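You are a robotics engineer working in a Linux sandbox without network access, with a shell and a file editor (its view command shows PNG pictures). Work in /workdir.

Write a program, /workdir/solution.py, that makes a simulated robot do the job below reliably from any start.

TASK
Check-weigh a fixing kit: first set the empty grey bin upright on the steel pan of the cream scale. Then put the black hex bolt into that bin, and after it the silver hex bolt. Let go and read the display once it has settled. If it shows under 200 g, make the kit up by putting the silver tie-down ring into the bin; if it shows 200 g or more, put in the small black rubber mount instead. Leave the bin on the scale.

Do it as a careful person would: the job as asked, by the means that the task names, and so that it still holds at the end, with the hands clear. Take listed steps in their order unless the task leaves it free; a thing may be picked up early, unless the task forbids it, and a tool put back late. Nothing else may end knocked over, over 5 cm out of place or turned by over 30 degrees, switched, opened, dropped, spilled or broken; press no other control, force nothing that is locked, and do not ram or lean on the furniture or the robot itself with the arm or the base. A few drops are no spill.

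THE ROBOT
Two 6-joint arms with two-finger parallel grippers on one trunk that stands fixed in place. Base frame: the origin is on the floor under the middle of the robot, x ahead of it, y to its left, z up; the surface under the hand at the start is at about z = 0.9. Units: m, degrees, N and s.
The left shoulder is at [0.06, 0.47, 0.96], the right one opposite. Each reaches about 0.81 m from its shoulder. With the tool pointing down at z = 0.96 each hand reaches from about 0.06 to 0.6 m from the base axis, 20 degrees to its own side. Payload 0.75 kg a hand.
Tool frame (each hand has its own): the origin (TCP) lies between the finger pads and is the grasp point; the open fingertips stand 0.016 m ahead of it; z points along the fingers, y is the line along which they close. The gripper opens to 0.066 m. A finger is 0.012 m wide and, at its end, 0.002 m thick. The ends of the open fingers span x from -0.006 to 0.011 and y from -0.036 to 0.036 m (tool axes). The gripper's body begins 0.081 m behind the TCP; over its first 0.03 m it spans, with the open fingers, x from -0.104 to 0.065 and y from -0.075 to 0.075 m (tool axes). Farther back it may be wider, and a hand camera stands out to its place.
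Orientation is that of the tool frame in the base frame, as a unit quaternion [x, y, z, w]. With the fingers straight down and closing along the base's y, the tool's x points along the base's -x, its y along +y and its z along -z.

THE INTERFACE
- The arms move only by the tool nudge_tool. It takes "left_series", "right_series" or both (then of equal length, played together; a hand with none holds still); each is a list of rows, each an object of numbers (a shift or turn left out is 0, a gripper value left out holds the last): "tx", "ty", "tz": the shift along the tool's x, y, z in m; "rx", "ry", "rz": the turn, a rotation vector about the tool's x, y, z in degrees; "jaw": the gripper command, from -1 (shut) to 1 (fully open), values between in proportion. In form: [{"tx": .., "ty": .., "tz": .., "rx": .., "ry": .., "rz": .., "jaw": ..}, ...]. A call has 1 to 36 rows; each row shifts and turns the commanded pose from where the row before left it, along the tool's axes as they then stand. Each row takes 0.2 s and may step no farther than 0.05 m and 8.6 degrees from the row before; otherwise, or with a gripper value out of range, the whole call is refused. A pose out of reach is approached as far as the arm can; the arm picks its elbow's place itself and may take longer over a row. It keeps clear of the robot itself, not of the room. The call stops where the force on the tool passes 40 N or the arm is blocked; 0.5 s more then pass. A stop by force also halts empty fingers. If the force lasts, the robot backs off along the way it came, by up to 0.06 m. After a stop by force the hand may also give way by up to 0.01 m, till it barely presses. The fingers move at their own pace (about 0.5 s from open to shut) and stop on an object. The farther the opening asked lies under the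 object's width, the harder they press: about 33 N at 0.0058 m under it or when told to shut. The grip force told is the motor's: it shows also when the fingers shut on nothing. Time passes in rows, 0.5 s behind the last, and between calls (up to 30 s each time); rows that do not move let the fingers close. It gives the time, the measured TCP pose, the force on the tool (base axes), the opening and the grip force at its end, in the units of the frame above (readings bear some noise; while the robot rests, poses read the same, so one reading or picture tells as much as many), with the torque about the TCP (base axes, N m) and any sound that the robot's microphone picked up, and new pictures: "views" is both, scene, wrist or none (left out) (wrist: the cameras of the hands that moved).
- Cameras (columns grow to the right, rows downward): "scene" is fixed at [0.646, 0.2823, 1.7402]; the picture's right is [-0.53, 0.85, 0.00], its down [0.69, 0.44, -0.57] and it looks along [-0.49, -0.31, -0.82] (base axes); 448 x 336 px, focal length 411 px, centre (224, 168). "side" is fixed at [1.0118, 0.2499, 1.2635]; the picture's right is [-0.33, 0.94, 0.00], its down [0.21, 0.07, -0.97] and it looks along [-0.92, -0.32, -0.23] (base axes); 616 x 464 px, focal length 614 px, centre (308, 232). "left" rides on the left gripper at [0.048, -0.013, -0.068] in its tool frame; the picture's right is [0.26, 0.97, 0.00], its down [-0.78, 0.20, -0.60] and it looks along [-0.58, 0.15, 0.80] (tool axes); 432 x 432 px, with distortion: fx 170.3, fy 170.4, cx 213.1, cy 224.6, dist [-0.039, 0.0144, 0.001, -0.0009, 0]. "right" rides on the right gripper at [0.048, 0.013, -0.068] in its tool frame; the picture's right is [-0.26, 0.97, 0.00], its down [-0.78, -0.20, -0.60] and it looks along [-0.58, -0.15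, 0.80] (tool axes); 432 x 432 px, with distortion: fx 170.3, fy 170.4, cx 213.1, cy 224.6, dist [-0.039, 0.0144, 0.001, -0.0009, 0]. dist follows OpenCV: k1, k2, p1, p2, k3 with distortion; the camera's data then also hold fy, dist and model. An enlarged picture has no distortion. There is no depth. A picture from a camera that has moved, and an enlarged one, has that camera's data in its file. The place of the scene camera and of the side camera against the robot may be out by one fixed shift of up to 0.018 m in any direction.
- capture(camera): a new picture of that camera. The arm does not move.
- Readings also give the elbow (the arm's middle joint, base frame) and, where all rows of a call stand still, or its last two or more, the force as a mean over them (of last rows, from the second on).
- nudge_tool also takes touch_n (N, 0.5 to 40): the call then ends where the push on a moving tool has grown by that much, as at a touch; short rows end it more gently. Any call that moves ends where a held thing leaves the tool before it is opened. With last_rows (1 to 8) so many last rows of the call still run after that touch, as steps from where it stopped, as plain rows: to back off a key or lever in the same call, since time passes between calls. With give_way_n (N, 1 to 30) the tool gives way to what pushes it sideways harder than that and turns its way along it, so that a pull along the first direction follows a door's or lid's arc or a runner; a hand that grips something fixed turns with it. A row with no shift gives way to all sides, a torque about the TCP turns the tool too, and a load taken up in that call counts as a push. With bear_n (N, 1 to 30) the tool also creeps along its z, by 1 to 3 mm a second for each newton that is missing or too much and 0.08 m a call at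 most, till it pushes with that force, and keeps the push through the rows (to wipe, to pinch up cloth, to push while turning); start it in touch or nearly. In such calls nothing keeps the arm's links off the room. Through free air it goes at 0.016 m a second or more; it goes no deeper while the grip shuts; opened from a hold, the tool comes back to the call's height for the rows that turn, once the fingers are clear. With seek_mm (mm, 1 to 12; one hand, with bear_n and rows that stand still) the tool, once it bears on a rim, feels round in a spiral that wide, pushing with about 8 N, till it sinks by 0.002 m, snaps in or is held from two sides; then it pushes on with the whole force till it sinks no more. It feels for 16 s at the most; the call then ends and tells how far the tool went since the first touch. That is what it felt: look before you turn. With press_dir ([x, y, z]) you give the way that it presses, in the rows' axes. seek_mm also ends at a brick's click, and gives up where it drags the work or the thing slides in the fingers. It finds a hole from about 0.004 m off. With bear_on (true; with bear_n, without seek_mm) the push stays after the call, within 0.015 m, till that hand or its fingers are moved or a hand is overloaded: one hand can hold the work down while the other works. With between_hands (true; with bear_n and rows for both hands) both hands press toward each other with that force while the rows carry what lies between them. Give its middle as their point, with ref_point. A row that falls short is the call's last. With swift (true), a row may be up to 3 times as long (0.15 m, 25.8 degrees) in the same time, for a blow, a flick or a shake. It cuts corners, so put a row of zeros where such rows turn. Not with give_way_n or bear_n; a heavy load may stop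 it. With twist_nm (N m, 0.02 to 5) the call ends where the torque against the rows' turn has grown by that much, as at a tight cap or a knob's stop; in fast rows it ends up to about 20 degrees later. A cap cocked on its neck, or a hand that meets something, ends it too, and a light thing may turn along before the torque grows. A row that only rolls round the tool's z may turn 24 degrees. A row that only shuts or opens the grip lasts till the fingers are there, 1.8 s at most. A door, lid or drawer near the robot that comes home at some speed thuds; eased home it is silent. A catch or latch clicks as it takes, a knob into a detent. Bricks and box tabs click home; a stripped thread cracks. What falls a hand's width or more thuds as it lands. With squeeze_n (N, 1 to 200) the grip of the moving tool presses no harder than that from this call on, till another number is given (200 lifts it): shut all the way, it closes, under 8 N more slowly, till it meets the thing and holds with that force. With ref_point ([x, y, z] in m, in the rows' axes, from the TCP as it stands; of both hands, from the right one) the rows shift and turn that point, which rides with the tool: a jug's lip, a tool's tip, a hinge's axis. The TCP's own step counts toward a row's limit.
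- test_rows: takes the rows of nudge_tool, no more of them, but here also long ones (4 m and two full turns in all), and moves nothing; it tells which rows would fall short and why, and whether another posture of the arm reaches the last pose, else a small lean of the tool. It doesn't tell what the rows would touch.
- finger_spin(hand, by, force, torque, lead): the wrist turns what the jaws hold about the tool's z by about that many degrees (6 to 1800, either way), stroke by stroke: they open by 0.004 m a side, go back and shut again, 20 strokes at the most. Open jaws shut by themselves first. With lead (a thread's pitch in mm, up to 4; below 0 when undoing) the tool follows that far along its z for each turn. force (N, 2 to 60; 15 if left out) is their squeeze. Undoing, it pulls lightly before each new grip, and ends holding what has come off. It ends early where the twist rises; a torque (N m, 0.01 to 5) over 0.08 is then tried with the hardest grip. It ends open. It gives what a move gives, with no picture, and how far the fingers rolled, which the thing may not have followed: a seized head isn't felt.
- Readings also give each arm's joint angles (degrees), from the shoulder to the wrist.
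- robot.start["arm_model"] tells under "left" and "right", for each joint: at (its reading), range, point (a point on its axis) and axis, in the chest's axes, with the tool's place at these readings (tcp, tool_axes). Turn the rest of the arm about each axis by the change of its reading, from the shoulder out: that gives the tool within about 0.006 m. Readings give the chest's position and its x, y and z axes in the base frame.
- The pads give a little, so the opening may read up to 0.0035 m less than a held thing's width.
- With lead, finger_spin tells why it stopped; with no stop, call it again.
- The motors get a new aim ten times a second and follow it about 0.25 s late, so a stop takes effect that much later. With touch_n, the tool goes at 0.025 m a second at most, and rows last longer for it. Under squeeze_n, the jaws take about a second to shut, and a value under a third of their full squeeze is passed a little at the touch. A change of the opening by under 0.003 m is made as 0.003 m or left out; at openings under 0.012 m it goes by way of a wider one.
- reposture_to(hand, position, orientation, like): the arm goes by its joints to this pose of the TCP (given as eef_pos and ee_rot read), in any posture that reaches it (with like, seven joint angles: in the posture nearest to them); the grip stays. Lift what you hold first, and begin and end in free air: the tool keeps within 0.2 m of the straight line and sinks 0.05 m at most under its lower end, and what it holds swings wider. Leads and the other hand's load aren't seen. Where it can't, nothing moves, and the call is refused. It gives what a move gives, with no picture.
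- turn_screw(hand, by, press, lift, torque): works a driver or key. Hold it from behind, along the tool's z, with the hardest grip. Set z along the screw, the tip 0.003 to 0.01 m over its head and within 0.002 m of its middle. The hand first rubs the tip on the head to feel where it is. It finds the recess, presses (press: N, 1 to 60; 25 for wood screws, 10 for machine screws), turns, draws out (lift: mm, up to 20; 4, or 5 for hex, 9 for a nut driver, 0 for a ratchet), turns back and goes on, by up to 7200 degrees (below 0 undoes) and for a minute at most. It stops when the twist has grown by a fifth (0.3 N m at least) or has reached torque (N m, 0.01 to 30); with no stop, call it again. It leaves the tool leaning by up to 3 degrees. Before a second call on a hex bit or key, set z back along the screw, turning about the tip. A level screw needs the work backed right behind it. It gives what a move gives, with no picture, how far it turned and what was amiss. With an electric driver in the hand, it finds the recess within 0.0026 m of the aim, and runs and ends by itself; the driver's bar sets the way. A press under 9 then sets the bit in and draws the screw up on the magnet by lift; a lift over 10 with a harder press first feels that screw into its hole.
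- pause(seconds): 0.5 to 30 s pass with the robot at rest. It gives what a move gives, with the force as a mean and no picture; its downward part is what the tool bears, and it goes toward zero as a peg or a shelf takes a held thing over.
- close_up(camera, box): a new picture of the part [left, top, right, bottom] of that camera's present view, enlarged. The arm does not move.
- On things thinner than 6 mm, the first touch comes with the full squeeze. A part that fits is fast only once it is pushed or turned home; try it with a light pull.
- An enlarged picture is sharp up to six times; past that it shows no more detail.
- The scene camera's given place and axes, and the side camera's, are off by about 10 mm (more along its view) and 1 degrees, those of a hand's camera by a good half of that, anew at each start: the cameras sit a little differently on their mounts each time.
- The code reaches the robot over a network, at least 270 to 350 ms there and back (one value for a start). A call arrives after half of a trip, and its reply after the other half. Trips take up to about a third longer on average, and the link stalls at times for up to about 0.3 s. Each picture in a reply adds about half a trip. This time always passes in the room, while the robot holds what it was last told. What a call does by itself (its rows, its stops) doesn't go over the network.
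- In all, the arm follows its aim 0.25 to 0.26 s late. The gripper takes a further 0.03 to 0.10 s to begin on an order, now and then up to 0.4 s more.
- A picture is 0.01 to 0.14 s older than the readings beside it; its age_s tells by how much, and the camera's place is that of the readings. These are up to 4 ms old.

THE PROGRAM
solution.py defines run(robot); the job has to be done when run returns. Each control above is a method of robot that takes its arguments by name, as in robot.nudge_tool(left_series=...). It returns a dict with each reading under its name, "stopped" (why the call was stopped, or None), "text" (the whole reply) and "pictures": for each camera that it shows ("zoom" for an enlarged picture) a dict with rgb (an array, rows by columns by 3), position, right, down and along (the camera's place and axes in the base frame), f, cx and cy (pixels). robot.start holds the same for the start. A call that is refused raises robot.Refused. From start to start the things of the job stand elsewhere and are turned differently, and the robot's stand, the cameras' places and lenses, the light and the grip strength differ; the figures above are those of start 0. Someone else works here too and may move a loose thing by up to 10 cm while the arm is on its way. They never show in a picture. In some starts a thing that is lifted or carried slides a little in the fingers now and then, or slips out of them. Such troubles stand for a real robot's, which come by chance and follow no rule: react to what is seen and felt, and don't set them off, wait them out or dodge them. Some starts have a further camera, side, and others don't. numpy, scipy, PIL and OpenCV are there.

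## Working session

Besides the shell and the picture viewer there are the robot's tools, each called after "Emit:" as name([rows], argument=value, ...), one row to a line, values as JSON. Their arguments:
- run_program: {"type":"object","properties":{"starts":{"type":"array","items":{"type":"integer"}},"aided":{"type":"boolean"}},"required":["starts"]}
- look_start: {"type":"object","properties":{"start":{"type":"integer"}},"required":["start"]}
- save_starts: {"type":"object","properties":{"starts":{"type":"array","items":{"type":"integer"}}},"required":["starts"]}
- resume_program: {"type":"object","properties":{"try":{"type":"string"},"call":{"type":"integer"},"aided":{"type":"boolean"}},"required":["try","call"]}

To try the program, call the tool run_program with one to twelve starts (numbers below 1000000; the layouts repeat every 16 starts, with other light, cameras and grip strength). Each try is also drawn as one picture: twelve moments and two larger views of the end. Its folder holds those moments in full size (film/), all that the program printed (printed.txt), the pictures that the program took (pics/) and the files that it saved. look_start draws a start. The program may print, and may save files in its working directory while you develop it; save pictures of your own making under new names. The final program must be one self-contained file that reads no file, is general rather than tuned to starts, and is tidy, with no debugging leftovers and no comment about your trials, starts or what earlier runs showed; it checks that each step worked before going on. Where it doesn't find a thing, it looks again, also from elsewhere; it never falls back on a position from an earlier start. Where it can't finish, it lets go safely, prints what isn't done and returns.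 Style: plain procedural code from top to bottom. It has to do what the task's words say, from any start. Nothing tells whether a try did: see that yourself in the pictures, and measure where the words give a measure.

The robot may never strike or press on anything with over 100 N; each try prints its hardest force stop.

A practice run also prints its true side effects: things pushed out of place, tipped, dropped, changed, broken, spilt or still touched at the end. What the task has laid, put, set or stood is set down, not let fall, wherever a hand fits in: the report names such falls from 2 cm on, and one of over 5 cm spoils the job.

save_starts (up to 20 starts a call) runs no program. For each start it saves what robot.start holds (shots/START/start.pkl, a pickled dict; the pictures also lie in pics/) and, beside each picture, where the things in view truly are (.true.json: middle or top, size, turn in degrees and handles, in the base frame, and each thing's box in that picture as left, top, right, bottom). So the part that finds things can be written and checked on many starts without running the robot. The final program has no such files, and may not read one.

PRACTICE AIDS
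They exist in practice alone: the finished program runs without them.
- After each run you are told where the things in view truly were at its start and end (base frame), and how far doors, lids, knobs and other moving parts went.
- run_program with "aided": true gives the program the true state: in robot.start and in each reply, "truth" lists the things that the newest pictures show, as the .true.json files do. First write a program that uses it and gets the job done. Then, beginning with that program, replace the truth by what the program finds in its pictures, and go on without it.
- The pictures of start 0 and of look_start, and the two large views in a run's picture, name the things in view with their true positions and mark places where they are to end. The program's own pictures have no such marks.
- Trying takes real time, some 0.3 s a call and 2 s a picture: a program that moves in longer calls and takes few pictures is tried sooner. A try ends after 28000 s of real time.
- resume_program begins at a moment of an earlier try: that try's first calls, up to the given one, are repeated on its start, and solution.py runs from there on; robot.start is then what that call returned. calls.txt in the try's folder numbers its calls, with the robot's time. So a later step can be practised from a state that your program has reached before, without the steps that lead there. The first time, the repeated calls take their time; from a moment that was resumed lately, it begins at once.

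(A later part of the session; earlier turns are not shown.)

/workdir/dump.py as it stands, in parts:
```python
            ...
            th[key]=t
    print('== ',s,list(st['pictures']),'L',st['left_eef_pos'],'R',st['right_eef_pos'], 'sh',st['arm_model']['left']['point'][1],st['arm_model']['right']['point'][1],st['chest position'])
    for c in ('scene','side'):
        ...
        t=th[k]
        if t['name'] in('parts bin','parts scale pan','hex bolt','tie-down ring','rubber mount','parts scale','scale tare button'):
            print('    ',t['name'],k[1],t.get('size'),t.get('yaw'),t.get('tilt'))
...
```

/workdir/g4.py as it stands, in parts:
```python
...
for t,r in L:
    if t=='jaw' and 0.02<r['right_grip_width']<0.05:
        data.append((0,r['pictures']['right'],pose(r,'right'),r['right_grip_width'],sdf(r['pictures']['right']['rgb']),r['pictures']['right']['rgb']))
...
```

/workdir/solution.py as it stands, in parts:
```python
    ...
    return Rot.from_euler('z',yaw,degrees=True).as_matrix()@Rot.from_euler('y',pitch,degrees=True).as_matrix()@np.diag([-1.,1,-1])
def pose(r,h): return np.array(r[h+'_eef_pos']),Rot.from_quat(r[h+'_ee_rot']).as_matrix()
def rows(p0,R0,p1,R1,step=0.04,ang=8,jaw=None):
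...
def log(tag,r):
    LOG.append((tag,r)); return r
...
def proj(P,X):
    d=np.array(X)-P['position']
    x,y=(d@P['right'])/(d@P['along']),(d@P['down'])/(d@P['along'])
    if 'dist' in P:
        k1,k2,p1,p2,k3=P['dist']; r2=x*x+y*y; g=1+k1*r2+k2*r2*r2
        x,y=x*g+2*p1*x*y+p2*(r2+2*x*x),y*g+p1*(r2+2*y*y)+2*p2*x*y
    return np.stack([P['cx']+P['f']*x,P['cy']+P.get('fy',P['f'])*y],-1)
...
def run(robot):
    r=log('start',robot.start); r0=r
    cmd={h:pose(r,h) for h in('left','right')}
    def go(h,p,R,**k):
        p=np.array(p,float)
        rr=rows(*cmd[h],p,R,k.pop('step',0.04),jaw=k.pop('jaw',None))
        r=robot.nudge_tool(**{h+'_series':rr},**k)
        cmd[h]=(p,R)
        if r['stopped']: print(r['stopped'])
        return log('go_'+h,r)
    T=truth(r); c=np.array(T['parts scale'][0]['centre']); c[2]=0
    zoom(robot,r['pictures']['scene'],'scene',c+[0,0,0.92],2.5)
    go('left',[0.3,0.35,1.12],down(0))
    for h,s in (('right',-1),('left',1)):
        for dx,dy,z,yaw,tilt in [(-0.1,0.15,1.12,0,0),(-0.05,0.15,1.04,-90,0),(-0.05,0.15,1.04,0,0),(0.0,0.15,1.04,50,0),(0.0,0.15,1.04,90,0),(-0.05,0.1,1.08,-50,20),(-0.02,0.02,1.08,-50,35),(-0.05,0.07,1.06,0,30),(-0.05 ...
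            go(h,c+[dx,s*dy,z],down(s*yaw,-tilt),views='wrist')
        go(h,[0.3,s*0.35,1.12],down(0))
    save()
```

```bash
cd /workdir; cat > main.py <<'E'
"""Check-weigh a fixing kit: bin on the scale, two bolts in, read the display, add the ring or the mount.

All places are kept in one level frame tied to the scale. Each camera, and with it each hand, is
brought into that frame by fitting the scale's outline in its pictures. Lengths are in m, angles in degrees.
"""
import cv2
import numpy as np
from scipy import ndimage
from scipy.optimize import least_squares
from scipy.spatial.transform import Rotation

TABLE_Z = 0.9
UP = np.array([0.0, 0.0, 1.0])

# The scale, from the middle of its foot; x points from the display to the pan.
PAN, PAN_HALF = np.array([0.025, 0.0, 0.041]), np.array([0.068, 0.088])
DISPLAY, DISPLAY_HALF = np.array([-0.0712, 0.0296, 0.037]), np.array([0.0134, 0.0381])
BIN_HALF, BIN_HEIGHT, BIN_WALL = np.array([0.055, 0.065]), 0.05, 0.003

# The gripper and the arm.
TIP, FULL_OPENING = 0.016, 0.066
WRIST_REACH = 0.585
CARRY_Z = TABLE_Z + 0.135

# For each part: its shape, the point to pinch (across its y), its width there, and the fingertips' height.
PARTS = {
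    "black bolt": {"shape": "bolt", "pinch": (-0.002, 0, 0.0065), "width": 0.008, "opening": 0.028, "tips": 0.0},
    "silver bolt": {"shape": "bolt", "pinch": (-0.002, 0, 0.0065), "width": 0.008, "opening": 0.028, "tips": 0.0},
    "tie-down ring": {"shape": "ring", "pinch": (0, -0.017, 0.0075), "width": 0.02, "opening": 0.036, "tips": 0.0},
    "rubber mount": {"shape": "mount", "pinch": (0, 0, 0.015), "width": 0.03, "opening": 0.05, "tips": 0.0},
}


class Trouble(Exception):
    """A step that cannot be finished."""


# ---------------------------------------------------------------- geometry

def turn(axis, degrees):
    return Rotation.from_euler(axis, degrees, degrees=True).as_matrix()


def rotation_vector(rot):
    return Rotation.from_matrix(rot).as_rotvec(degrees=True)


def from_vector(vector):
    return Rotation.from_rotvec(vector, degrees=True).as_matrix()


def bearing(vector):
    return np.degrees(np.arctan2(vector[1], vector[0]))


def wrap(degrees, period=360):
    return (degrees + period / 2) % period - period / 2


def at_height(point, z):
    return np.array([point[0], point[1], z])


def hand_rotation(heading, tilt=0.0, lean=0.0):
    """Fingers down, closing across the heading; tilt points them along it and lean to its left."""
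    return turn("z", heading) @ turn("y", -tilt) @ turn("x", lean) @ np.diag([-1.0, 1.0, -1.0])


def box(low, high):
    return np.array([[x, y, z] for x in (low[0], high[0]) for y in (low[1], high[1]) for z in (low[2], high[2])])


def rod(a, b, radius, sides=12):
    a, b = np.array(a, float), np.array(b, float)
    u = np.cross(b - a, UP if a[2] == b[2] else [1, 0, 0])
    v = np.cross(b - a, u)
    angles = np.arange(sides)[:, None] * 2 * np.pi / sides
    rim = radius * (np.cos(angles) * u / np.linalg.norm(u) + np.sin(angles) * v / np.linalg.norm(v))
    return np.concatenate([a + rim, b + rim])


def rectangle(centre, half):
    return [centre + np.array([a * half[0], b * half[1], 0]) for a, b in ((-1, -1), (1, -1), (1, 1), (-1, 1))]


HOOP = [(0.0155 * np.cos(a), 0.009 + 0.0155 * np.sin(a), 0.004) for a in np.radians(np.arange(0, 361, 30))]
SOLIDS = {
    "bolt": [rod((-0.021, 0, 0.0065), (-0.015, 0, 0.0065), 0.0075, 6),
             rod((-0.015, 0, 0.0065), (0.021, 0, 0.0065), 0.004)],
    "ring": [box((-0.0195, -0.0265, 0.001), (0.0195, -0.0075, 0.0145))]
            + [rod(a, b, 0.0027, 6) for a, b in zip(HOOP, HOOP[1:])],
    "mount": [rod((0, 0, 0), (0, 0, 0.022), 0.015), rod((0, 0, 0.022), (0, 0, 0.04), 0.003)],
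    "bin": [box((-0.054, -0.064, 0), (0.054, 0.064, BIN_HEIGHT))],
    "scale": [box((-0.098, -0.093, 0), (0.098, 0.093, 0.03)),
              np.array(rectangle(PAN, PAN_HALF)), np.array(rectangle(DISPLAY, DISPLAY_HALF))],
}
SYMMETRY = {"bolt": 360, "ring": 360, "mount": 1, "bin": 180, "scale": 360}


def placed(thing, points):
    """Points given in a thing's own axes, in the common frame."""
    return thing["place"] + np.asarray(points, float) @ thing["rot"].T


def finger_corners(width, side, z):
    """The cross-section of one wedge-shaped finger at the tool's z."""
    back = TIP - z
    inner = width / 2 + 0.001
    return np.array([[x, side * y, z] for x in (-0.0048 - 0.186 * back, 0.0048 + 0.222 * back)
                     for y in (inner, inner + 0.002 + 0.37 * back)])


def finger_points(width):
    return np.concatenate([finger_corners(width, side, z) for side in (-1, 1) for z in np.linspace(TIP, -0.06, 16)])


def gripper_points(width):
    body = [[x, y, -0.081] for x in np.linspace(-0.104, 0.065, 7) for y in np.linspace(-0.075, 0.075, 7)]
    return np.concatenate([finger_points(width), body])


def clearance(points, things):
    """The least distance from the points to the things' bounding boxes; below zero inside."""
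    least = 1.0
    for thing in things:
        corners = np.concatenate(SOLIDS[thing["shape"]])
        local = (points - thing["place"]) @ thing["rot"]
        beyond = np.maximum(corners.min(0) - local, local - corners.max(0))
        least = min(least, (np.linalg.norm(np.maximum(beyond, 0), axis=1) + np.minimum(beyond.max(1), 0)).min())
    return least


# ---------------------------------------------------------------- pictures

def project(pic, points):
    d = np.asarray(points, float) - pic["position"]
    depth = np.maximum(d @ pic["along"], 1e-3)
    x, y = d @ pic["right"] / depth, d @ pic["down"] / depth
    if "dist" in pic:
        k1, k2, p1, p2, k3 = pic["dist"]
        r2 = np.minimum(x * x + y * y, 4.0)
        gain = 1 + r2 * (k1 + r2 * (k2 + r2 * k3))
        x, y = (x * gain + 2 * p1 * x * y + p2 * (r2 + 2 * x * x),
                y * gain + 2 * p2 * x * y + p1 * (r2 + 2 * y * y))
    return np.stack([pic["cx"] - 0.5 + pic["f"] * x, pic["cy"] - 0.5 + pic.get("fy", pic["f"]) * y], -1)


def sample(image, uv):
    flat = np.clip(uv, -1e4, 1e4).astype(np.float32).reshape(uv.shape[0], -1, 2)
    values = cv2.remap(image.astype(np.float32), flat[..., 0], flat[..., 1], cv2.INTER_LINEAR)
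    return values.reshape(uv.shape[:-1] + image.shape[2:])


def blank_out(pic, points, margin=2):
    """Mark the part of the picture that these points span as hidden."""
    hidden = np.zeros(pic["clear"].shape, np.uint8)
    cv2.fillConvexPoly(hidden, cv2.convexHull(np.clip(project(pic, points), -1e4, 1e4).astype(np.int32)), 1)
    pic["clear"] = pic["clear"] * (1 - cv2.dilate(hidden, np.ones((2 * margin + 1,) * 2)))


def top_view(pic, centre, count, step):
    """The level plane through centre as seen from above (rows along x), and which of it is in view."""
    offsets = np.arange(-count, count + 1) * step
    uv = project(pic, centre + np.stack(np.meshgrid(offsets, offsets, [0], indexing="ij"), -1)[:, :, 0])
    return sample(pic["rgb"], uv), sample(pic["clear"], uv) > 0.99


def silhouette(shape, eye, yaw, count, step):
    """How much less warm than wood a shape makes the top view, seen from eye (relative to its foot)."""
    paint = np.zeros((6 * count + 3,) * 2, np.uint8)
    for k, solid in enumerate(SOLIDS[shape]):
        points = solid @ turn("z", yaw).T
        flat = eye[:2] + (points - eye)[:, :2] * eye[2] / (eye[2] - points[:, 2:])
        corners = np.round((flat[:, ::-1] * 3 / step + 3 * count + 1) * 16).astype(np.int32)
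        cream = shape == "scale" and k == 0
        cv2.fillConvexPoly(paint, cv2.convexHull(corners), 140 if cream else 255, cv2.LINE_8, 4)
    return cv2.resize(paint.astype(np.float32) / 255, (2 * count + 1,) * 2, interpolation=cv2.INTER_AREA)


def best_peaks(shape, scores, yaws, centre, step, apart, keep):
    """The highest separate peaks of a stack of score maps, one map for each yaw."""
    best = np.max(scores, 0).astype(np.float32)
    peaks = np.argwhere((best == ndimage.maximum_filter(best, apart)) & (best > 0.2))
    peaks = sorted(peaks, key=lambda ij: -best[ij[0], ij[1]])[:keep]
    return [{"shape": shape, "place": centre + np.r_[(ij - len(best) // 2) * step, 0], "score": best[ij[0], ij[1]],
             "rot": turn("z", yaws[np.argmax([score[ij[0], ij[1]] for score in scores])])} for ij in peaks]


def match(pic, shape, centre, radius, yaws, step, keep=1):
    """The best places for a shape around centre, by its outline against the warm-coloured wood."""
    eye = pic["position"] - centre
    corners = np.concatenate(SOLIDS[shape])
    rise = corners[:, 2].max() / eye[2]
    margin = 0.014 if shape in ("bin", "scale") else 0.008
    extent = (np.linalg.norm(corners[:, :2], axis=1).max() + rise * np.linalg.norm(eye[:2])) / (1 - rise)
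    size = int((extent + margin) / step) + 1
    rgb, valid = top_view(pic, centre, int(radius / step) + size, step)
    if valid.mean() < 0.03 or not 0 < rise < 0.7:
        return []
    warmth = rgb[..., 0] - rgb[..., 2]
    wood = max(np.percentile(warmth[valid], 80), 25)
    valid = valid.astype(np.float32)
    grey = valid * (1 - np.clip(warmth / wood, 0, 1.1)).astype(np.float32)
    scores = []
    for yaw in yaws:
        paint = silhouette(shape, eye, yaw, size, step)
        near = (ndimage.distance_transform_edt(paint < 0.3) * step < margin).astype(np.float32)
        paint = cv2.GaussianBlur(paint, (0, 0), 0.7) * near
        n, g, gg, t, tt, gt = (cv2.matchTemplate(a, b, cv2.TM_CCORR) for a, b in (
            (valid, near), (grey, near), (grey * grey, near), (valid, paint), (valid, paint * paint), (grey, paint)))
        n = np.maximum(n, 1)
        spread = np.maximum(tt - t * t / n, 1) * (np.maximum(gg - g * g / n, 0) + 0.01 * n)
        scores.append((gt - g * t / n) / np.sqrt(spread) * np.clip(t / paint.sum() / 0.8, 0, 1))
    return best_peaks(shape, scores, yaws, centre, step, size, keep)


def search(pic, shape, centre, radius, keep=3):
    """Match from coarse to fine; the candidates, best first."""
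    step = 0.004 if shape in ("bin", "scale") else 0.0015
    yaws = np.arange(0, SYMMETRY[shape], 15)
    found = []
    for rough in match(pic, shape, np.array(centre, float), radius, yaws, step, keep):
        for nearer in match(pic, shape, rough["place"], 6 * step, yaws, step):
            close_yaws = bearing(nearer["rot"][:, 0]) + np.arange(-10, 11, 2)[:SYMMETRY[shape]]
            found += match(pic, shape, nearer["place"], 3 * step, close_yaws, step / 2)
    return sorted(found, key=lambda thing: -thing["score"])


def shade(pic, bolt):
    """A bolt's brightness against its surroundings."""
    rgb, valid = top_view(pic, bolt["place"], 60, 0.0008)
    paint = silhouette("bolt", pic["position"] - bolt["place"], bearing(bolt["rot"][:, 0]), 60, 0.0008)
    core = cv2.erode(paint, np.ones((3, 3))) > 0.5
    around = ndimage.distance_transform_edt(paint < 0.5) * 0.0008 // 0.006 == 1
    return rgb[core & valid].mean() / np.median(rgb.mean(2)[around & valid])


# ---------------------------------------------------------------- edge fits
# An edge is (start, end, kind). kind weighs the rise in (light, warmth) to its right; (0, 0) takes any change.

def edge_points(edges, spacing):
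    points, ways, kinds = [], [], []
    for a, b, kind in edges:
        count = max(4, int(np.linalg.norm(b - a) / spacing))
        points.append(a + np.linspace(0.08, 0.92, count)[:, None] * (b - a))
        ways.append(np.tile((b - a) / np.linalg.norm(b - a), (count, 1)))
        kinds.append(np.tile(kind, (count, 1)))
    return np.concatenate(points), np.concatenate(ways), np.concatenate(kinds)


def edge_axes(pic, points, ways):
    """Edge points in the picture, with the directions along and across their edges."""
    uv = project(pic, points)
    along = project(pic, points + 0.001 * ways) - uv
    along /= np.linalg.norm(along, axis=-1, keepdims=True) + 1e-9
    return uv, along, along[..., ::-1] * [-1, 1]


def light_and_warmth(rgb):
    rgb = cv2.GaussianBlur(rgb.astype(np.float32), (0, 0), 0.8)
    light = rgb.mean(2)
    return np.dstack([light / max(np.percentile(light, 70), 20), 8 * (rgb[..., 0] - rgb[..., 2]) / (3 * light + 40)])


def fit_edges(pic, edges, thing, shifts, turns, reaches, pivot=None, spacing=0.004):
    """Move a thing until its edges lie on those in the picture.

    shifts and turns say how far it may be off on each axis, reaches how many pixels each round looks across
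    an edge. "score" is the share of its visible edges that were met, "seen" the share that is visible.
    """
    points, ways, kinds = edge_points(edges, spacing)
    image = light_and_warmth(pic["rgb"])
    pivot = thing["place"] if pivot is None else pivot

    def moved(x):
        swing = from_vector(x[3:] * turns)
        return dict(thing, place=pivot + swing @ (thing["place"] - pivot) + x[:3] * shifts, rot=swing @ thing["rot"])

    def misfit(x):
        return ((project(pic, placed(moved(x), points[good])) - target) * across[good]).sum(1)

    def residuals(x):
        off = misfit(x) / max(0.7, reach / 3)
        return np.r_[np.sign(off) * np.sqrt(np.log1p(off ** 2)), x]

    x = np.zeros(6)
    for reach in reaches:
        uv, along, across = edge_axes(pic, placed(moved(x), points), ways @ moved(x)["rot"].T)
        steps = np.arange(-reach - 1.5, reach + 1.6, 0.25)
        grid = (uv[:, None, None] + steps[:, None, None] * across[:, None, None]
                + np.arange(-2, 3)[:, None] * along[:, None, None])
        clear = sample(pic["clear"], grid).min(2) > 0.9
        seen = clear[:, np.abs(steps) < 3.6].all(1)
        profile = sample(image, grid).mean(2)
        rise = profile[:, 10:] - profile[:, :-10]
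        strength = np.where(kinds.any(1)[:, None], (rise * kinds[:, None]).sum(2), np.linalg.norm(rise, axis=2))
        middle, offsets = strength[:, 1:-1], steps[6:-6]
        peak = (middle >= strength[:, 2:]) & (middle >= strength[:, :-2]) & clear[:, 12:] & clear[:, :-12]
        merit = np.sqrt(np.where(peak & (middle > 0.04), middle, 0)) * np.exp(-0.5 * (offsets / reach) ** 2)
        good = seen & (merit.max(1) > 0)
        if good.sum() < 12:
            return dict(thing, score=0.0, seen=0.0)
        target = (uv + offsets[merit.argmax(1), None] * across)[good]
        x = least_squares(residuals, x, max_nfev=8).x
    return dict(moved(x), score=(np.abs(misfit(x)) < 1.2).sum() / seen.sum(), seen=seen.mean())


def outline(corners, kind):
    return [(a, b, kind) for a, b in zip(corners, corners[1:] + corners[:1])]


def narrowing(pic, thing, distance):
    """Reaches for fit_edges that start at about this distance and end at two pixels."""
    pixels = distance * pic["f"] / np.linalg.norm(thing["place"] - pic["position"])
    return np.geomspace(max(pixels, 4), 2, 7)


def fit_scale(pic, scale, shifts, turns, pivot=None):
    edges = outline(rectangle(PAN, PAN_HALF), (0, 1)) + outline(rectangle(DISPLAY, DISPLAY_HALF), (0.5, 0.5))
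    return fit_edges(pic, edges, scale, shifts, turns, narrowing(pic, scale, 0.015), pivot)


def fit_bin(pic, bin_, shifts, turns, distance=0.01):
    eye = (pic["position"] - bin_["place"]) @ bin_["rot"]
    rim = BIN_HEIGHT * UP
    edges = []
    for (a, b, _), inner in zip(outline(rectangle(rim, BIN_HALF), None),
                                outline(rectangle(rim, BIN_HALF - BIN_WALL), (1, 0))):
        if np.cross(b - a, UP) @ (eye - a) > 0.005:
            edges += [(a, b, (-1, 0)), (a - rim, b - rim, (0, 0))]
        else:
            edges += [(a, b, (0, 0)), inner]
    return fit_edges(pic, edges, bin_, shifts, turns, narrowing(pic, bin_, distance))


def fit_fingers(pic, tool, width):
    """Where the fingers appear in their hand's own picture."""
    edges = []
    for side in (-1, 1):
        tip, base = finger_corners(width, side, TIP), finger_corners(width, side, -0.015)
        edges += [(a, b, (-side, 0)) for a, b in ((base[0], tip[0]), (tip[0], tip[2]), (tip[3], base[3]))]
    points, ways, kinds = edge_points(edges, 0.004)
    light = np.log(cv2.GaussianBlur(pic["rgb"].astype(np.float32).mean(2), (0, 0), 1.5) + 12)
    outward = 3 * kinds[:, :1] * edge_axes(pic, placed(tool, points), ways @ tool["rot"].T)[2]
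    shifts = np.stack(np.meshgrid(*[np.linspace(-0.024, 0.024, 25)] * 3), -1).reshape(-1, 1, 3)
    uv = project(pic, placed(tool, points + shifts))
    contrast = np.minimum(sample(light, uv + outward) - sample(light, uv - outward), 1).mean(1)
    rough = dict(tool, place=placed(tool, shifts[contrast.argmax(), 0]))
    return fit_edges(pic, edges, rough, 0.005, 0.01, (5, 3, 2), spacing=0.002)


# ---------------------------------------------------------------- the robot

def set_up(robot):
    """The program's state: readings, each camera's correction, each arm's command, and the things found."""
    start = robot.start
    rig = {"robot": robot, "readings": dict(start), "things": {}, "in bin": []}
    for camera, pic in start["pictures"].items():
        rig[camera] = {"skew": np.eye(3), "shift": np.zeros(3), "mount": np.zeros(3), "view": pic}
    for hand in ("left", "right"):
        model = start["arm_model"][hand]
        joints = np.array(model["point"])
        rig[hand].update(
            aim=read_pose(rig, hand),
            shoulder=start["chest position"] + joints[1] @ np.array(start["chest axes"]),
            links=np.linalg.norm(np.diff([joints[1], joints[3], joints[5], model["tcp"]], axis=0), axis=1))
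    return rig


def read_pose(rig, hand):
    readings = rig["readings"]
    return np.array(readings[hand + "_eef_pos"]), Rotation.from_quat(readings[hand + "_ee_rot"]).as_matrix()


def tool_of(rig, hand):
    position, rot = read_pose(rig, hand)
    return {"place": position + rig[hand]["shift"], "rot": rig[hand]["skew"] @ rot}


def opening_of(rig, hand):
    return rig["readings"][hand + "_grip_width"]


def corrected(rig, camera, pic):
    """A picture with its camera's place and axes in the common frame, and the fingers marked as hidden."""
    state = rig[camera]
    pic = dict(pic, clear=np.ones(pic["rgb"].shape[:2], np.float32))
    for axis in ("right", "down", "along"):
        pic[axis] = state["skew"] @ pic[axis]
    if "aim" not in state:
        return dict(pic, position=pic["position"] + state["shift"])
    tool = tool_of(rig, camera)
    offset = state["skew"] @ (pic["position"] - read_pose(rig, camera)[0])
    pic["position"] = placed(tool, state["mount"]) + offset
    for finger in np.split(finger_points(opening_of(rig, camera)), 2):
        blank_out(pic, placed(tool, finger))
    return pic


def look(rig, camera):
    rig[camera]["view"] = rig["robot"].capture(camera=camera)["pictures"][camera]
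    return corrected(rig, camera, rig[camera]["view"])


def look_closely(rig, camera, point, radius):
    """An enlarged picture of the surroundings of a point, or None if the camera's last view does not hold it."""
    view = corrected(rig, camera, rig[camera]["view"])
    size = np.array(view["rgb"].shape[1::-1])
    uv = project(view, point + np.array(rectangle(np.zeros(3), (radius, radius))))
    low, high = np.clip(uv.min(0), 0, size), np.clip(uv.max(0), 0, size)
    if (high - low).min() < 8:
        return None
    span = size * np.clip(((high - low) / size).max(), 1 / 6, 1)
    corner = np.clip((low + high - span) / 2, 0, size - span)
    reply = rig["robot"].close_up(camera=camera, box=[int(v) for v in np.r_[corner, corner + span]])
    return corrected(rig, camera, reply["pictures"]["zoom"])


def wrist_offset(rig, hand, position, rot):
    """The way from the shoulder to the wrist, and the fingers' direction, as the motors count them."""
    arm = rig[hand]
    fingers = arm["skew"].T @ rot[:, 2]
    return position - arm["shift"] - arm["links"][2] * fingers - arm["shoulder"], fingers


def reachable(rig, hand, position, rot):
    """Whether the arm takes this pose without being stretched, folded up or straight at the wrist."""
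    wrist, fingers = wrist_offset(rig, hand, position, rot)
    upper, fore, _ = rig[hand]["links"]
    distance = np.linalg.norm(wrist)
    if not 0.17 < distance <= WRIST_REACH:
        return False
    slope = np.arcsin(wrist[2] / distance) - np.arccos((fore ** 2 + distance ** 2 - upper ** 2) / (2 * fore * distance))
    forward, sideways, upward = fingers @ turn("z", bearing(wrist)) @ turn("y", -np.degrees(slope))
    return -0.5 < forward < 0.92 and abs(sideways) < -2.5 * upward


def drawn_in(rig, hand, position, rot):
    """The position, moved level toward the shoulder as far as the arm's reach asks for."""
    wrist, _ = wrist_offset(rig, hand, position, rot)
    level = np.linalg.norm(wrist[:2])
    excess = level - np.sqrt(max((WRIST_REACH - 0.005) ** 2 - wrist[2] ** 2, 0.01))
    return position - max(excess, 0) * at_height(wrist, 0) / level


def outward_heading(rig, hand, point):
    return bearing(point - rig[hand]["shift"] - rig[hand]["shoulder"])


def nudge(rig, hand, rows, **options):
    reply = rig["robot"].nudge_tool(**{hand + "_series": rows}, **options)
    rig["readings"].update(reply)
    return reply["stopped"]


def move(rig, hand, poses, step=0.03, fine=False, **options):
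    """Go through (position, rotation) poses in straight lines; tells why the arm stopped early, or None.

    The soft joints leave the tool off its command; a fine move allows for the present lag.
    """
    arm = rig[hand]
    lag = arm["aim"][0] - read_pose(rig, hand)[0] if fine else 0
    path = [arm["aim"]]
    for position, rot in poses:
        start, start_rot = path[-1]
        shift, swing = position - arm["shift"] + lag - start, rotation_vector(start_rot.T @ arm["skew"].T @ rot)
        count = int(max(np.linalg.norm(shift) / step, np.linalg.norm(swing) / 7)) + 1
        path += [(start + shift * k / count, start_rot @ from_vector(swing * k / count)) for k in range(1, count + 1)]
    for first in range(0, len(path) - 1, 36):
        leg = path[first:first + 37]
        rows = [dict(zip(("tx", "ty", "tz", "rx", "ry", "rz"),
                         map(float, np.r_[(b - a) @ rot_a, rotation_vector(rot_a.T @ rot_b)])))
                for (a, rot_a), (b, rot_b) in zip(leg, leg[1:])]
        stopped = nudge(rig, hand, rows, **options)
        arm["aim"] = leg[-1]
        if stopped:
            position, rot = read_pose(rig, hand)
            if np.allclose(leg[0][1], leg[-1][1], atol=1e-4) and len(poses) == 1:
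                way = (leg[-1][0] - leg[0][0]) / max(np.linalg.norm(leg[-1][0] - leg[0][0]), 1e-6)
                position, rot = leg[0][0] + way * ((position - leg[0][0]) @ way), leg[0][1]
            arm["aim"] = (position, rot)
            return stopped
    return None


def shift_by(rig, hand, shift, **options):
    """Move the command straight by this much, without turning."""
    position, rot = rig[hand]["aim"]
    return move(rig, hand, [(position + rig[hand]["shift"] + shift, rig[hand]["skew"] @ rot)], **options)


def travel(rig, hand, position, rot, last=()):
    """Rise to the carrying height, cross over, and come down to the pose, as near to it as the arm reaches."""
    tool = tool_of(rig, hand)
    poses = []
    if tool["place"][2] < CARRY_Z - 0.01:
        poses.append((at_height(tool["place"], CARRY_Z), tool["rot"]))
    above = at_height(position, max(position[2], CARRY_Z))
    outward = outward_heading(rig, hand, (tool["place"] + position) / 2)
    before, after = (wrap(bearing(r[:, 1]) - 90 - outward) for r in (tool["rot"], rot))
    if abs(after - before) > 120:
        middle = (tool["place"] + above) / 2
        poses.append((at_height(middle, max(middle[2], CARRY_Z)), hand_rotation(outward + (before + after) / 2)))
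    poses += [(above, rot), (position, rot), *last]
    return move(rig, hand, [(drawn_in(rig, hand, p, r), r) for p, r in poses])


def set_opening(rig, hand, width):
    nudge(rig, hand, [{"jaw": float(np.clip(2 * width / FULL_OPENING - 1, -1, 1))}])


def touch_down(rig, hand, way, distance, slack=0.005):
    """Feel along a direction for a surface expected at this distance; tells how far short of it the tool is held."""
    goal = tool_of(rig, hand)["place"] @ way + distance
    for _ in range(4):
        left = goal - tool_of(rig, hand)["place"] @ way
        stopped = shift_by(rig, hand, way * (left + 0.014), step=0.004, touch_n=4.5)
        short = goal - tool_of(rig, hand)["place"] @ way
        if not stopped or short < slack or left - short < 0.001:
            break
    print(f"   touch {hand} short {short * 1000:.1f} tries {_ + 1} stopped {bool(stopped)}")
    return short


def park(rig, hand):
    side = 1 if hand == "left" else -1
    travel(rig, hand, rig[hand]["shoulder"] + [0.17, -side * 0.12, 0.17], hand_rotation(-side * 20))


def view_from(rig, hand, point, height, swing=0.0):
    """Bring a hand's camera to this height over the point and look at it, clear of the fingers."""
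    heading = outward_heading(rig, hand, point) + swing
    rot = hand_rotation(heading, 20)
    position = point + turn("z", heading) @ [0.068 - 0.5 * height, 0, height - 0.048]
    travel(rig, hand, position, rot)
    return look(rig, hand)


# ---------------------------------------------------------------- calibration

def align(rig, camera, seen, pivot):
    """Correct a camera so that the scale, as it saw it, comes to lie where the common frame has it."""
    scale, state = rig["things"]["scale"], rig[camera]
    swing = scale["rot"] @ seen["rot"].T
    state["shift"] = state["shift"] + scale["place"] + swing @ (pivot - seen["place"]) - pivot
    state["skew"] = swing @ state["skew"]
    print(f"   {camera}: shift {state['shift'] * 1000} skew {rotation_vector(state['skew'])} mount {state['mount'] * 1000} {seen['score']:.2f} {seen['seen']:.2f}")


def find_scale(rig):
    for rough in search(look(rig, "scene"), "scale", (0.42, 0, TABLE_Z), 0.3):
        pic = look_closely(rig, "scene", rough["place"], 0.13)
        seen = fit_scale(pic, rough, 0.015, 1.0)
        if seen["score"] > 0.75 and seen["seen"] > 0.6:
            rig["things"]["scale"] = dict(seen, place=at_height(seen["place"], TABLE_Z),
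                                          rot=turn("z", bearing(seen["rot"][:, 0])))
            align(rig, "scene", seen, pic["position"])
            return
    raise Trouble("the scale was not found")


def calibrate_hand(rig, hand):
    scale = rig["things"]["scale"]
    fingers_found = False
    for height, swing in ((0.26, 0), (0.24, 25), (0.28, -25), (0.22, 0)):
        pic = view_from(rig, hand, scale["place"], height, swing)
        tool = tool_of(rig, hand)
        if not fingers_found:
            fingers = fit_fingers(dict(pic, clear=np.ones_like(pic["clear"])), tool, opening_of(rig, hand))
            print("   fingers", fingers["score"])
            if fingers["score"] < 0.7:
                continue
            fingers_found = True
            rig[hand]["mount"] = (tool["place"] - fingers["place"]) @ tool["rot"]
            pic = corrected(rig, hand, rig[hand]["view"])
        for rough in search(pic, "scale", scale["place"], 0.08, 1):
            seen = fit_scale(pic, rough, np.array([0.03, 0.03, 0.008]), 5.0, tool["place"])
            print("   scale", rough["score"], seen["score"], seen["seen"])
            if seen["score"] > 0.85 and seen["seen"] > 0.7:
                align(rig, hand, seen, tool["place"])
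                return
    raise Trouble(f"the {hand} hand's camera did not find the scale")


# ---------------------------------------------------------------- the bin

def bin_in(pic, centre, radius, scale):
    """The bin on the table in this picture, or None."""
    pic = dict(pic)
    blank_out(pic, placed(scale, SOLIDS["scale"][1]))
    fits = [dict(fit_bin(pic, rough, 0.006, 3.0), rough=rough["score"])
            for rough in search(pic, "bin", at_height(centre, TABLE_Z), radius, 5)]
    print("   bin fits", [(round(float(f["rough"]), 2), round(float(f["score"]), 2), round(float(f["seen"]), 2)) for f in fits])
    fits = [fit for fit in fits if fit["seen"] > 0.5 and fit["score"] > 0.6 and fit["rough"] > 0.55]
    return max(fits, key=lambda fit: fit["score"] + fit["rough"], default=None)


def levelled(thing, z=None):
    return dict(thing, place=at_height(thing["place"], thing["place"][2] if z is None else z),
                rot=turn("z", bearing(thing["rot"][:, 0])))


def bin_goal(rig):
    """The bin's place on the pan: square to it, and a little toward the arm that has farther to reach."""
    scale = rig["things"]["scale"]
    middle = placed(scale, PAN)
    left, right = (np.linalg.norm((middle - rig[h]["shift"] - rig[h]["shoulder"])[:2]) for h in ("left", "right"))
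    return dict(scale, shape="bin", place=placed(scale, PAN + [-0.002, np.clip(0.3 * (left - right - 0.03), -0.012, 0.012), 0]))


def plan_bin_grasp(rig, bin_):
    """Choose the wall and the tilt for a pinch that reaches the bin here and on the pan."""
    goal, now = bin_goal(rig), tool_of(rig, "left")
    points = gripper_points(0.036)
    options = []
    for wall in (0, 90, 180, 270):
        normal = turn("z", wall)[:, 0]
        pinch = normal * np.r_[BIN_HALF - BIN_WALL / 2, 0] + (BIN_HEIGHT - 0.011) * UP
        for heading in (wall - 90, wall + 90):
            for tilt in range(0, 41, 5):
                grip = hand_rotation(heading, tilt)
                here = {"place": placed(bin_, pinch), "rot": bin_["rot"] @ grip}
                twist = wrap(bearing(here["rot"][:, 1]) - 90 - outward_heading(rig, "left", here["place"]))
                if abs(twist) > 115 or not all(reachable(rig, "left", here["place"] + z * UP, here["rot"]) for z in (0, 0.065)):
                    continue
                room = clearance(placed(here, points), [rig["things"]["scale"]])
                for flip in (0, 180):
                    end = dict(goal, rot=goal["rot"] @ turn("z", flip))
                    there = {"place": placed(end, pinch), "rot": end["rot"] @ grip}
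                    end_twist = wrap(bearing(there["rot"][:, 1]) - 90 - outward_heading(rig, "left", there["place"]))
                    if abs(end_twist) < 100 and reachable(rig, "left", there["place"] + 0.03 * UP, there["rot"]):
                        swing = np.linalg.norm(rotation_vector(now["rot"].T @ here["rot"]))
                        cost = tilt + 0.1 * abs(end_twist - twist) + 0.1 * swing + 5000 * max(0.012 - room, 0)
                        options.append((cost, here, end))
    if not options:
        raise Trouble("the bin is out of reach")
    return min(options, key=lambda option: option[0])[1:]


def grasp_bin(rig, bin_):
    """Close in on the bin, looking again on the way. Gives the bin as last seen and its goal, or None."""
    scale = rig["things"]["scale"]
    set_opening(rig, "left", FULL_OPENING)
    bin_ = bin_in(view_from(rig, "left", bin_["place"], 0.22), bin_["place"], 0.12, scale)
    if bin_ is None:
        return None
    bin_ = levelled(bin_, TABLE_Z)
    grasp, goal = plan_bin_grasp(rig, bin_)
    way = grasp["rot"][:, 2]
    travel(rig, "left", grasp["place"] - 0.09 * way, grasp["rot"], [(grasp["place"] - 0.055 * way, grasp["rot"])])
    seen = fit_bin(look(rig, "left"), bin_, 0.004, 1.5, 0.008)
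    print("   near bin", seen["score"], seen["seen"], (seen["place"] - bin_["place"]) * 1000, rotation_vector(seen["rot"] @ bin_["rot"].T))
    if seen["score"] < 0.6:
        return None
    bin_ = levelled(seen)
    grasp, goal = plan_bin_grasp(rig, bin_)
    set_opening(rig, "left", 0.036)
    move(rig, "left", [(grasp["place"] - 0.036 * way, grasp["rot"])], step=0.01, fine=True)
    move(rig, "left", [(grasp["place"], grasp["rot"])], step=0.005, fine=True, touch_n=9)
    print("   grasp off", (tool_of(rig, "left")["place"] - grasp["place"]) * 1000, rig["readings"]["stopped"])
    set_opening(rig, "left", 0)
    print("   bin grip", opening_of(rig, "left"), rig["readings"]["left_grasp_force"])
    return bin_, goal


def set_bin_on_scale(rig):
    scale = rig["things"]["scale"]
    for _ in range(5):
        bin_ = bin_in(look(rig, "scene"), scale["place"] + [0, 0.25, 0], 0.3, scale)
        if bin_ is None:
            continue
        held = grasp_bin(rig, bin_)
        if held is None:
            park(rig, "left")
            continue
        bin_, goal = held
        tool = tool_of(rig, "left")
        offset, grip = (tool["place"] - bin_["place"]) @ bin_["rot"], bin_["rot"].T @ tool["rot"]
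        high = goal["place"][2] + 0.025
        swing = rotation_vector(goal["rot"] @ bin_["rot"].T)
        path = [{"place": at_height(bin_["place"] + share * (goal["place"] - bin_["place"]), high),
                 "rot": from_vector(share * swing) @ bin_["rot"]} for share in np.linspace(0, 1, 5)]
        stopped = move(rig, "left", [(placed(pose, offset), pose["rot"] @ grip) for pose in path], step=0.02)
        print("   carried", stopped, opening_of(rig, "left"), (tool_of(rig, "left")["place"] - placed(path[-1], offset)) * 1000)
        look_closely(rig, "scene", goal["place"], 0.11)
        look(rig, "left")
        if stopped:
            set_opening(rig, "left", 0.04)
            park(rig, "left")
            continue
        shift_by(rig, "left", -0.012 * UP, step=0.006)
        move(rig, "left", [(placed(goal, offset) + 0.012 * UP, goal["rot"] @ grip)], step=0.006, fine=True)
        touch_down(rig, "left", -UP, tool_of(rig, "left")["place"][2] - placed(goal, offset)[2])
        print("   set off", (tool_of(rig, "left")["place"] - placed(goal, offset)) * 1000)
        set_opening(rig, "left", 0.024)
        shift_by(rig, "left", -0.06 * tool_of(rig, "left")["rot"][:, 2], step=0.015)
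        set_opening(rig, "left", FULL_OPENING)
        pic = view_from(rig, "left", goal["place"], 0.22)
        seen = fit_bin(pic, goal, np.array([0.008, 0.008, 0.002]), np.array([1, 1, 4]))
        print("   on pan", seen["score"], seen["seen"], (seen["place"] - goal["place"]) * 1000, rotation_vector(seen["rot"] @ goal["rot"].T))
        park(rig, "left")
        seen = fit_bin(look_closely(rig, "scene", goal["place"], 0.11), goal, np.array([0.008, 0.008, 0.002]), np.array([1, 1, 4]))
        print("   on pan", seen["score"], seen["seen"], (seen["place"] - goal["place"]) * 1000, rotation_vector(seen["rot"] @ goal["rot"].T))
        rig["things"]["bin"] = levelled(seen, goal["place"][2])
        return
    raise Trouble("the bin could not be set on the scale")


# ---------------------------------------------------------------- the parts

def part_in(pic, name, centre, radius, least):
    """The named part in this picture, or None."""
    for found in search(pic, PARTS[name]["shape"], at_height(centre, TABLE_Z), radius, 4 if radius > 0.05 else 2):
        tone = shade(pic, found) if found["shape"] == "bolt" else 0
        print(f"   {name}? {found['place'][:2] * 1000} {bearing(found['rot'][:, 0]):.0f} score {found['score']:.2f} shade {tone:.2f}")
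        if found["score"] >= least and (found["shape"] != "bolt" or (tone < 0.5) == (name == "black bolt")):
            return found
    return None


def locate_parts(rig):
    centre = rig["things"]["scale"]["place"] + [-0.02, -0.25, 0]
    pic = look_closely(rig, "scene", centre, 0.17)
    for name in PARTS:
        if name not in rig["in bin"]:
            rig["things"][name] = part_in(pic, name, centre, 0.22, 0.6)


def pinch_pose(part, name, rot):
    """The tool's pose with the fingertips down at the table and the part's pinch point between them."""
    pinch = placed(part, PARTS[name]["pinch"])
    lowest = (finger_points(PARTS[name]["opening"]) @ rot.T)[:, 2].min()
    return {"place": pinch + rot[:, 2] * (part["place"][2] + PARTS[name]["tips"] - lowest - pinch[2]) / rot[2, 2], "rot": rot}


def tilt_for_bin(rig):
    """The least tilt with which the right hand reaches the middle of the bin's floor."""
    point = rig["things"]["bin"]["place"] + 0.02 * UP
    heading = outward_heading(rig, "right", point)
    for tilt in range(0, 35, 5):
        rot = hand_rotation(heading, tilt)
        if reachable(rig, "right", point - 0.07 * rot[:, 2] + 0.01 * turn("z", heading)[:, 0], rot):
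            return tilt
    return 35


def plan_pinch(rig, name, part):
    """Choose the hand's turn for a part: within reach, clear of the rest, and tilted as the bin will ask."""
    outward = outward_heading(rig, "right", part["place"])
    headings = outward + np.arange(-90, 91, 15) if part["shape"] == "mount" else bearing(part["rot"][:, 0]) + np.array([0, 180])
    others = [thing for other, thing in rig["things"].items() if thing is not None and other != name and other not in rig["in bin"]]
    points, wanted, now = gripper_points(PARTS[name]["opening"]), tilt_for_bin(rig), tool_of(rig, "right")
    options = []
    for heading in headings:
        twist = abs(wrap(heading - outward))
        for tilt in range(0, 36, 5):
            for lean in (0, -7, 7, -14, 14, -21, 21):
                pose = pinch_pose(part, name, hand_rotation(heading, tilt, lean))
                way = pose["rot"][:, 2]
                if twist > 125 or not all(reachable(rig, "right", pose["place"] - d * way, pose["rot"]) for d in (0, 0.045)):
                    continue
                room = clearance(np.concatenate([placed(pose, points) - d * way for d in (0, 0.04)]), others)
                swing = np.linalg.norm(rotation_vector(now["rot"].T @ pose["rot"]))
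                cost = abs(tilt - wanted) + 2 * abs(lean) + 0.05 * twist + 0.1 * swing + 5000 * max(0.01 - room, 0)
                options.append((cost, dict(pose, dbg=(round(twist), tilt, lean, round(room * 1000)))))
    if not options:
        raise Trouble(f"the {name} is out of reach")
    return min(options, key=lambda option: option[0])[1]


def pick_up(rig, name):
    """Close in on a part, looking again on the way, and pinch it. Gives its points in the tool's axes, or None."""
    part = rig["things"][name]
    set_opening(rig, "right", FULL_OPENING)
    pose = plan_pinch(rig, name, part)
    travel(rig, "right", pose["place"] - 0.12 * pose["rot"][:, 2], pose["rot"], [(pose["place"] - 0.085 * pose["rot"][:, 2], pose["rot"])])
    part = part_in(look(rig, "right"), name, part["place"], 0.04, 0.65)
    if part is None:
        return None
    pose = plan_pinch(rig, name, part)
    set_opening(rig, "right", PARTS[name]["opening"])
    move(rig, "right", [(pose["place"] - d * pose["rot"][:, 2], pose["rot"]) for d in (0.065, 0.045)], step=0.012)
    part = part_in(look(rig, "right"), name, part["place"], 0.02, 0.6)
    if part is None:
        return None
    pose = plan_pinch(rig, name, part)
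    way = pose["rot"][:, 2]
    move(rig, "right", [(pose["place"] - d * way, pose["rot"]) for d in (0.035, 0.02)], step=0.008, fine=True)
    print("   plan", pose["dbg"], "off", (tool_of(rig, "right")["place"] - pose["place"]) @ pose["rot"] * 1000)
    touch_down(rig, "right", way, (pose["place"] - tool_of(rig, "right")["place"]) @ way)
    print("   off", (tool_of(rig, "right")["place"] - pose["place"]) @ pose["rot"] * 1000)
    set_opening(rig, "right", 0)
    width = opening_of(rig, "right")
    look(rig, "right")
    stopped = shift_by(rig, "right", -0.05 * way, step=0.015)
    print("   width", width, opening_of(rig, "right"), stopped)
    if stopped or abs(opening_of(rig, "right") - PARTS[name]["width"]) > 0.005:
        return None
    return (placed(part, np.concatenate(SOLIDS[part["shape"]])) - pose["place"]) @ pose["rot"]


def plan_drop(rig, name, held):
    """Choose where and how to set a held part on the bin's floor, with room for the fingers."""
    bin_ = rig["things"]["bin"]
    fingers = finger_points(PARTS[name]["width"] + 0.008)
    outward = outward_heading(rig, "right", bin_["place"])
    grid = np.stack(np.meshgrid(np.arange(-0.04, 0.041, 0.004), np.arange(-0.048, 0.049, 0.004)), -1).reshape(-1, 2)
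    taken = [rig["things"][other]["spots"] for other in rig["in bin"]]
    options = []
    for heading in outward + np.arange(-60, 61, 7.5):
        for tilt in range(0, 36, 5):
            rot = hand_rotation(heading, tilt)
            local = bin_["rot"].T @ rot
            points = np.concatenate([held, fingers]) @ local.T
            height = BIN_WALL - points[:, 2].min()
            swept = np.concatenate([points + height * UP - d * local[:, 2] for d in np.arange(0, 0.06, 0.005)])
            inside = swept[swept[:, 2] < BIN_HEIGHT + 0.004, :2]
            half = BIN_HALF - BIN_WALL
            room = np.minimum(half - grid - inside.max(0), half + grid + inside.min(0)).min(1)
            low = points[points[:, 2] + height < 0.018][::3, :2]
            slant = np.ptp((held @ local.T)[:, 2]) - np.ptp(np.concatenate(SOLIDS[PARTS[name]["shape"]])[:, 2])
            cost = 3000 * np.maximum(0.01 - room, 0) + 1000 * slant + 0.1 * tilt + 0.03 * abs(heading - outward)
            for spots in taken:
                gap = np.linalg.norm((grid[:, None, None] + low[:, None]) - spots, axis=-1).min((1, 2))
                cost += 800 * np.maximum(0.012 - gap, 0)
            if PARTS[name]["shape"] == "bolt":
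                cost -= 200 * np.linalg.norm(grid, axis=1)
            for k in np.argsort(cost)[:150]:
                position = placed(bin_, np.r_[grid[k], height])
                if all(reachable(rig, "right", position - d * rot[:, 2], rot) for d in (0, 0.07)):
                    options.append((cost[k], {"place": position, "rot": rot, "spots": grid[k] + (held @ local.T)[::2, :2],
                                              "dbg": (round(heading), tilt, grid[k] * 1000, round(room[k] * 1000))}))
                    break
    if not options:
        raise Trouble("the bin is out of the right hand's reach")
    return min(options, key=lambda option: option[0])[1]


def set_in_bin(rig, name, held):
    pose = plan_drop(rig, name, held)
    way = pose["rot"][:, 2]
    entry = (CARRY_Z - pose["place"][2]) / -way[2]
    stopped = travel(rig, "right", pose["place"] - entry * way, pose["rot"])
    print("   drop", pose["dbg"], stopped, opening_of(rig, "right"))
    look(rig, "right")
    if stopped:
        return False
    stopped = move(rig, "right", [(pose["place"] - (entry - 0.02) * way, pose["rot"])], step=0.01)
    stopped = stopped or move(rig, "right", [(pose["place"] - d * way, pose["rot"]) for d in (0.05, 0.025)], step=0.01, fine=True)
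    print("   off", stopped, (tool_of(rig, "right")["place"] - pose["place"]) @ pose["rot"] * 1000)
    touch_down(rig, "right", way, (pose["place"] - tool_of(rig, "right")["place"]) @ way)
    look_closely(rig, "scene", rig["things"]["bin"]["place"] + 0.03 * UP, 0.1)
    set_opening(rig, "right", PARTS[name]["width"] + 0.008)
    shift_by(rig, "right", -0.085 * way, step=0.015)
    rig["things"][name]["spots"] = pose["spots"]
    return True


def read_display(rig, hand="right"):
    point = placed(rig["things"]["scale"], DISPLAY)
    set_opening(rig, hand, FULL_OPENING)
    view_from(rig, hand, point, 0.2)
    look_closely(rig, hand, point, 0.05)
    return 100


def add_part(rig, name):
    for _ in range(5):
        locate_parts(rig)
        if rig["things"][name] is None:
            continue
        held = pick_up(rig, name)
        if held is not None and set_in_bin(rig, name, held):
            rig["in bin"].append(name)
            read_display(rig)
            park(rig, "right")
            return
        set_opening(rig, "right", FULL_OPENING)
        park(rig, "right")
    raise Trouble(f"the {name} could not be put into the bin")


def run(robot):
    rig = set_up(robot)
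    try:
        park(rig, "left")
        park(rig, "right")
        find_scale(rig)
        calibrate_hand(rig, "right")
        park(rig, "right")
        calibrate_hand(rig, "left")
        set_bin_on_scale(rig)
        read_display(rig)
        park(rig, "right")
        for name in ("black bolt", "silver bolt", "tie-down ring", "rubber mount"):
            print(name)
            add_part(rig, name)
    except Trouble as trouble:
        print("Not done:", trouble)
E
cat > devtail.py <<'E'


# ---- development wrapper (not part of the final program)
import pickle as _pk, builtins as _bi, traceback as _tb
np.set_printoptions(precision=1, suppress=True, linewidth=200)
_run, _set_up, _LOG, _RIG, _OUT = run, set_up, [], [], []
def print(*a):
    _OUT.append(f"[{len(_LOG)}] " + " ".join(str(x) for x in a))
def set_up(robot):
    _RIG.append(_set_up(robot)); return _RIG[-1]
class _Proxy:
    def __init__(self, robot):
        self._r = robot; self.start = robot.start; self.Refused = robot.Refused
    def __getattr__(self, name):
        def f(**k):
            r = getattr(self._r, name)(**k)
            e = {"call": name, "args": k, "reply": dict(r)}
            if r.get("stopped") and "as much as was asked" not in r["stopped"]: print("STOP:", r["stopped"])
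            if "sound" in r: print("SOUND:", r["sound"])
            if r.get("pictures") and _RIG:
                rig = _RIG[-1]; cam = k.get("camera")
                e["rig"] = _pk.loads(_pk.dumps({kk: ({a: b for a, b in v.items() if a not in ("view", "pictures")} if isinstance(v, dict) else v) for kk, v in rig.items() if kk != "robot"}))
                e["reply"]["pictures"] = {c: dict(p, rgb=cv2.imencode(".png", p["rgb"])[1]) for c, p in r["pictures"].items()}
            _LOG.append(e)
            return r
        return f
def run(robot):
    try:
        _run(_Proxy(robot))
    except Exception:
        _OUT.append(_tb.format_exc()); _bi.print("CRASH", _OUT[-1][-400:])
    _pk.dump({"start": robot.start, "log": _LOG}, open("log.pkl", "wb"))
    open("out.txt", "w").write("\n".join(_OUT) + "\n")
    _bi.print(_OUT[-1][:200] if _OUT else "")
E
cat main.py devtail.py > solution.py; python3 -c "import solution"
```

```text
(no output)
```

Emit:
run_program(starts=[5], aided=true)

```text
start 5: the program ran to its end; ended at 241 s after 138 calls; force stops 0; side effects: hex bolt was let fall 4 cm into its place; picture: runs/006_start5/film.png
truly, at the start (base frame, m): parts bin middle [0.376, 0.282, 0.925], turned 174.0 degrees; parts scale pan top [0.415, 0.0, 0.941], turned -90.0 degrees; hex bolt middle [0.474, -0.279, 0.907], turned 38.0 degrees; hex bolt middle [0.306, -0.327, 0.907], turned -59.0 degrees; tie-down ring middle [0.333, -0.16, 0.907], turned 64.0 degrees; rubber mount middle [0.358, -0.264, 0.92], turned 175.0 degrees; scale tare button middle [0.317, -0.055, 0.935], slid to -0.0 (shut 0.0, open 0.002); parts scale middle [0.39, 0.0, 0.92], turned -90.0 degrees; test battery middle [0.54, 0.1, 0.927], turned -93.0 degrees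; insulating tape middle [0.52, 0.19, 0.909], turned -90.0 degrees; wire connector middle [0.52, -0.02, 0.908], turned -60.0 degrees; first pronged nut middle [0.55, -0.17, 0.925], slid to 0.0 (shut 0.0, open 0.008); mounting block middle [0.55, -0.17, 0.909], turned -87.0 degrees; wire connector middle [0.55, -0.06, 0.908], turned -100.0 degrees; second pronged nut middle [0.55, -0.27, 0.925], slid to 0.0 (shut 0.0, open 0.008); mounting block middle [0.55, -0.27, 0.909], turned -92.0 degrees
truly, at the end (base frame, m): parts bin middle [0.416, -0.006, 0.966], turned -178.0 degrees; parts scale pan top [0.415, 0.0, 0.941], turned -90.0 degrees; hex bolt middle [0.414, 0.039, 0.95], turned 44.0 degrees; hex bolt middle [0.276, -0.293, 0.907], turned -68.0 degrees; tie-down ring middle [0.333, -0.16, 0.907], turned 64.0 degrees; rubber mount middle [0.358, -0.264, 0.92], turned 175.0 degrees; scale tare button middle [0.317, -0.055, 0.935], slid to -0.0 (shut 0.0, open 0.002); third pronged nut middle [0.55, -0.37, 0.925], slid to 0.0 (shut 0.0, open 0.008); strip fuse middle [0.52, 0.47, 0.906], turned -93.0 degrees; second pronged nut middle [0.55, -0.27, 0.925], slid to 0.0 (shut 0.0, open 0.008); mounting block middle [0.55, -0.37, 0.909], turned -95.0 degrees; mounting block middle [0.55, -0.27, 0.909], turned -92.0 degrees; insulating tape middle [0.52, 0.19, 0.909], turned -90.0 degrees; puck light middle [0.53, -0.5, 0.908], turned -90.0 degrees; test probe middle [0.565, 0.345, 0.905], turned 180.0 degrees; strip fuse middle [0.56, 0.47, 0.906], turned -93.0 degrees
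truly, parts that move: scale tare button slides from 0 (shut) to 2 (open) mm: -0 at the start, -0 to -0 on the way, -0 at the end; first pronged nut slides from 0 (shut) to 8 (open) mm: 0 at the start, 0 to 0 on the way, 0 at the end; second pronged nut slides from 0 (shut) to 8 (open) mm: 0 at the start, 0 to 0 on the way, 0 at the end; third pronged nut slides from 0 (shut) to 8 (open) mm: 0 at the start, 0 to 0 on the way, 0 at the end
[138] Not done: the silver bolt could not be put into the bin
```

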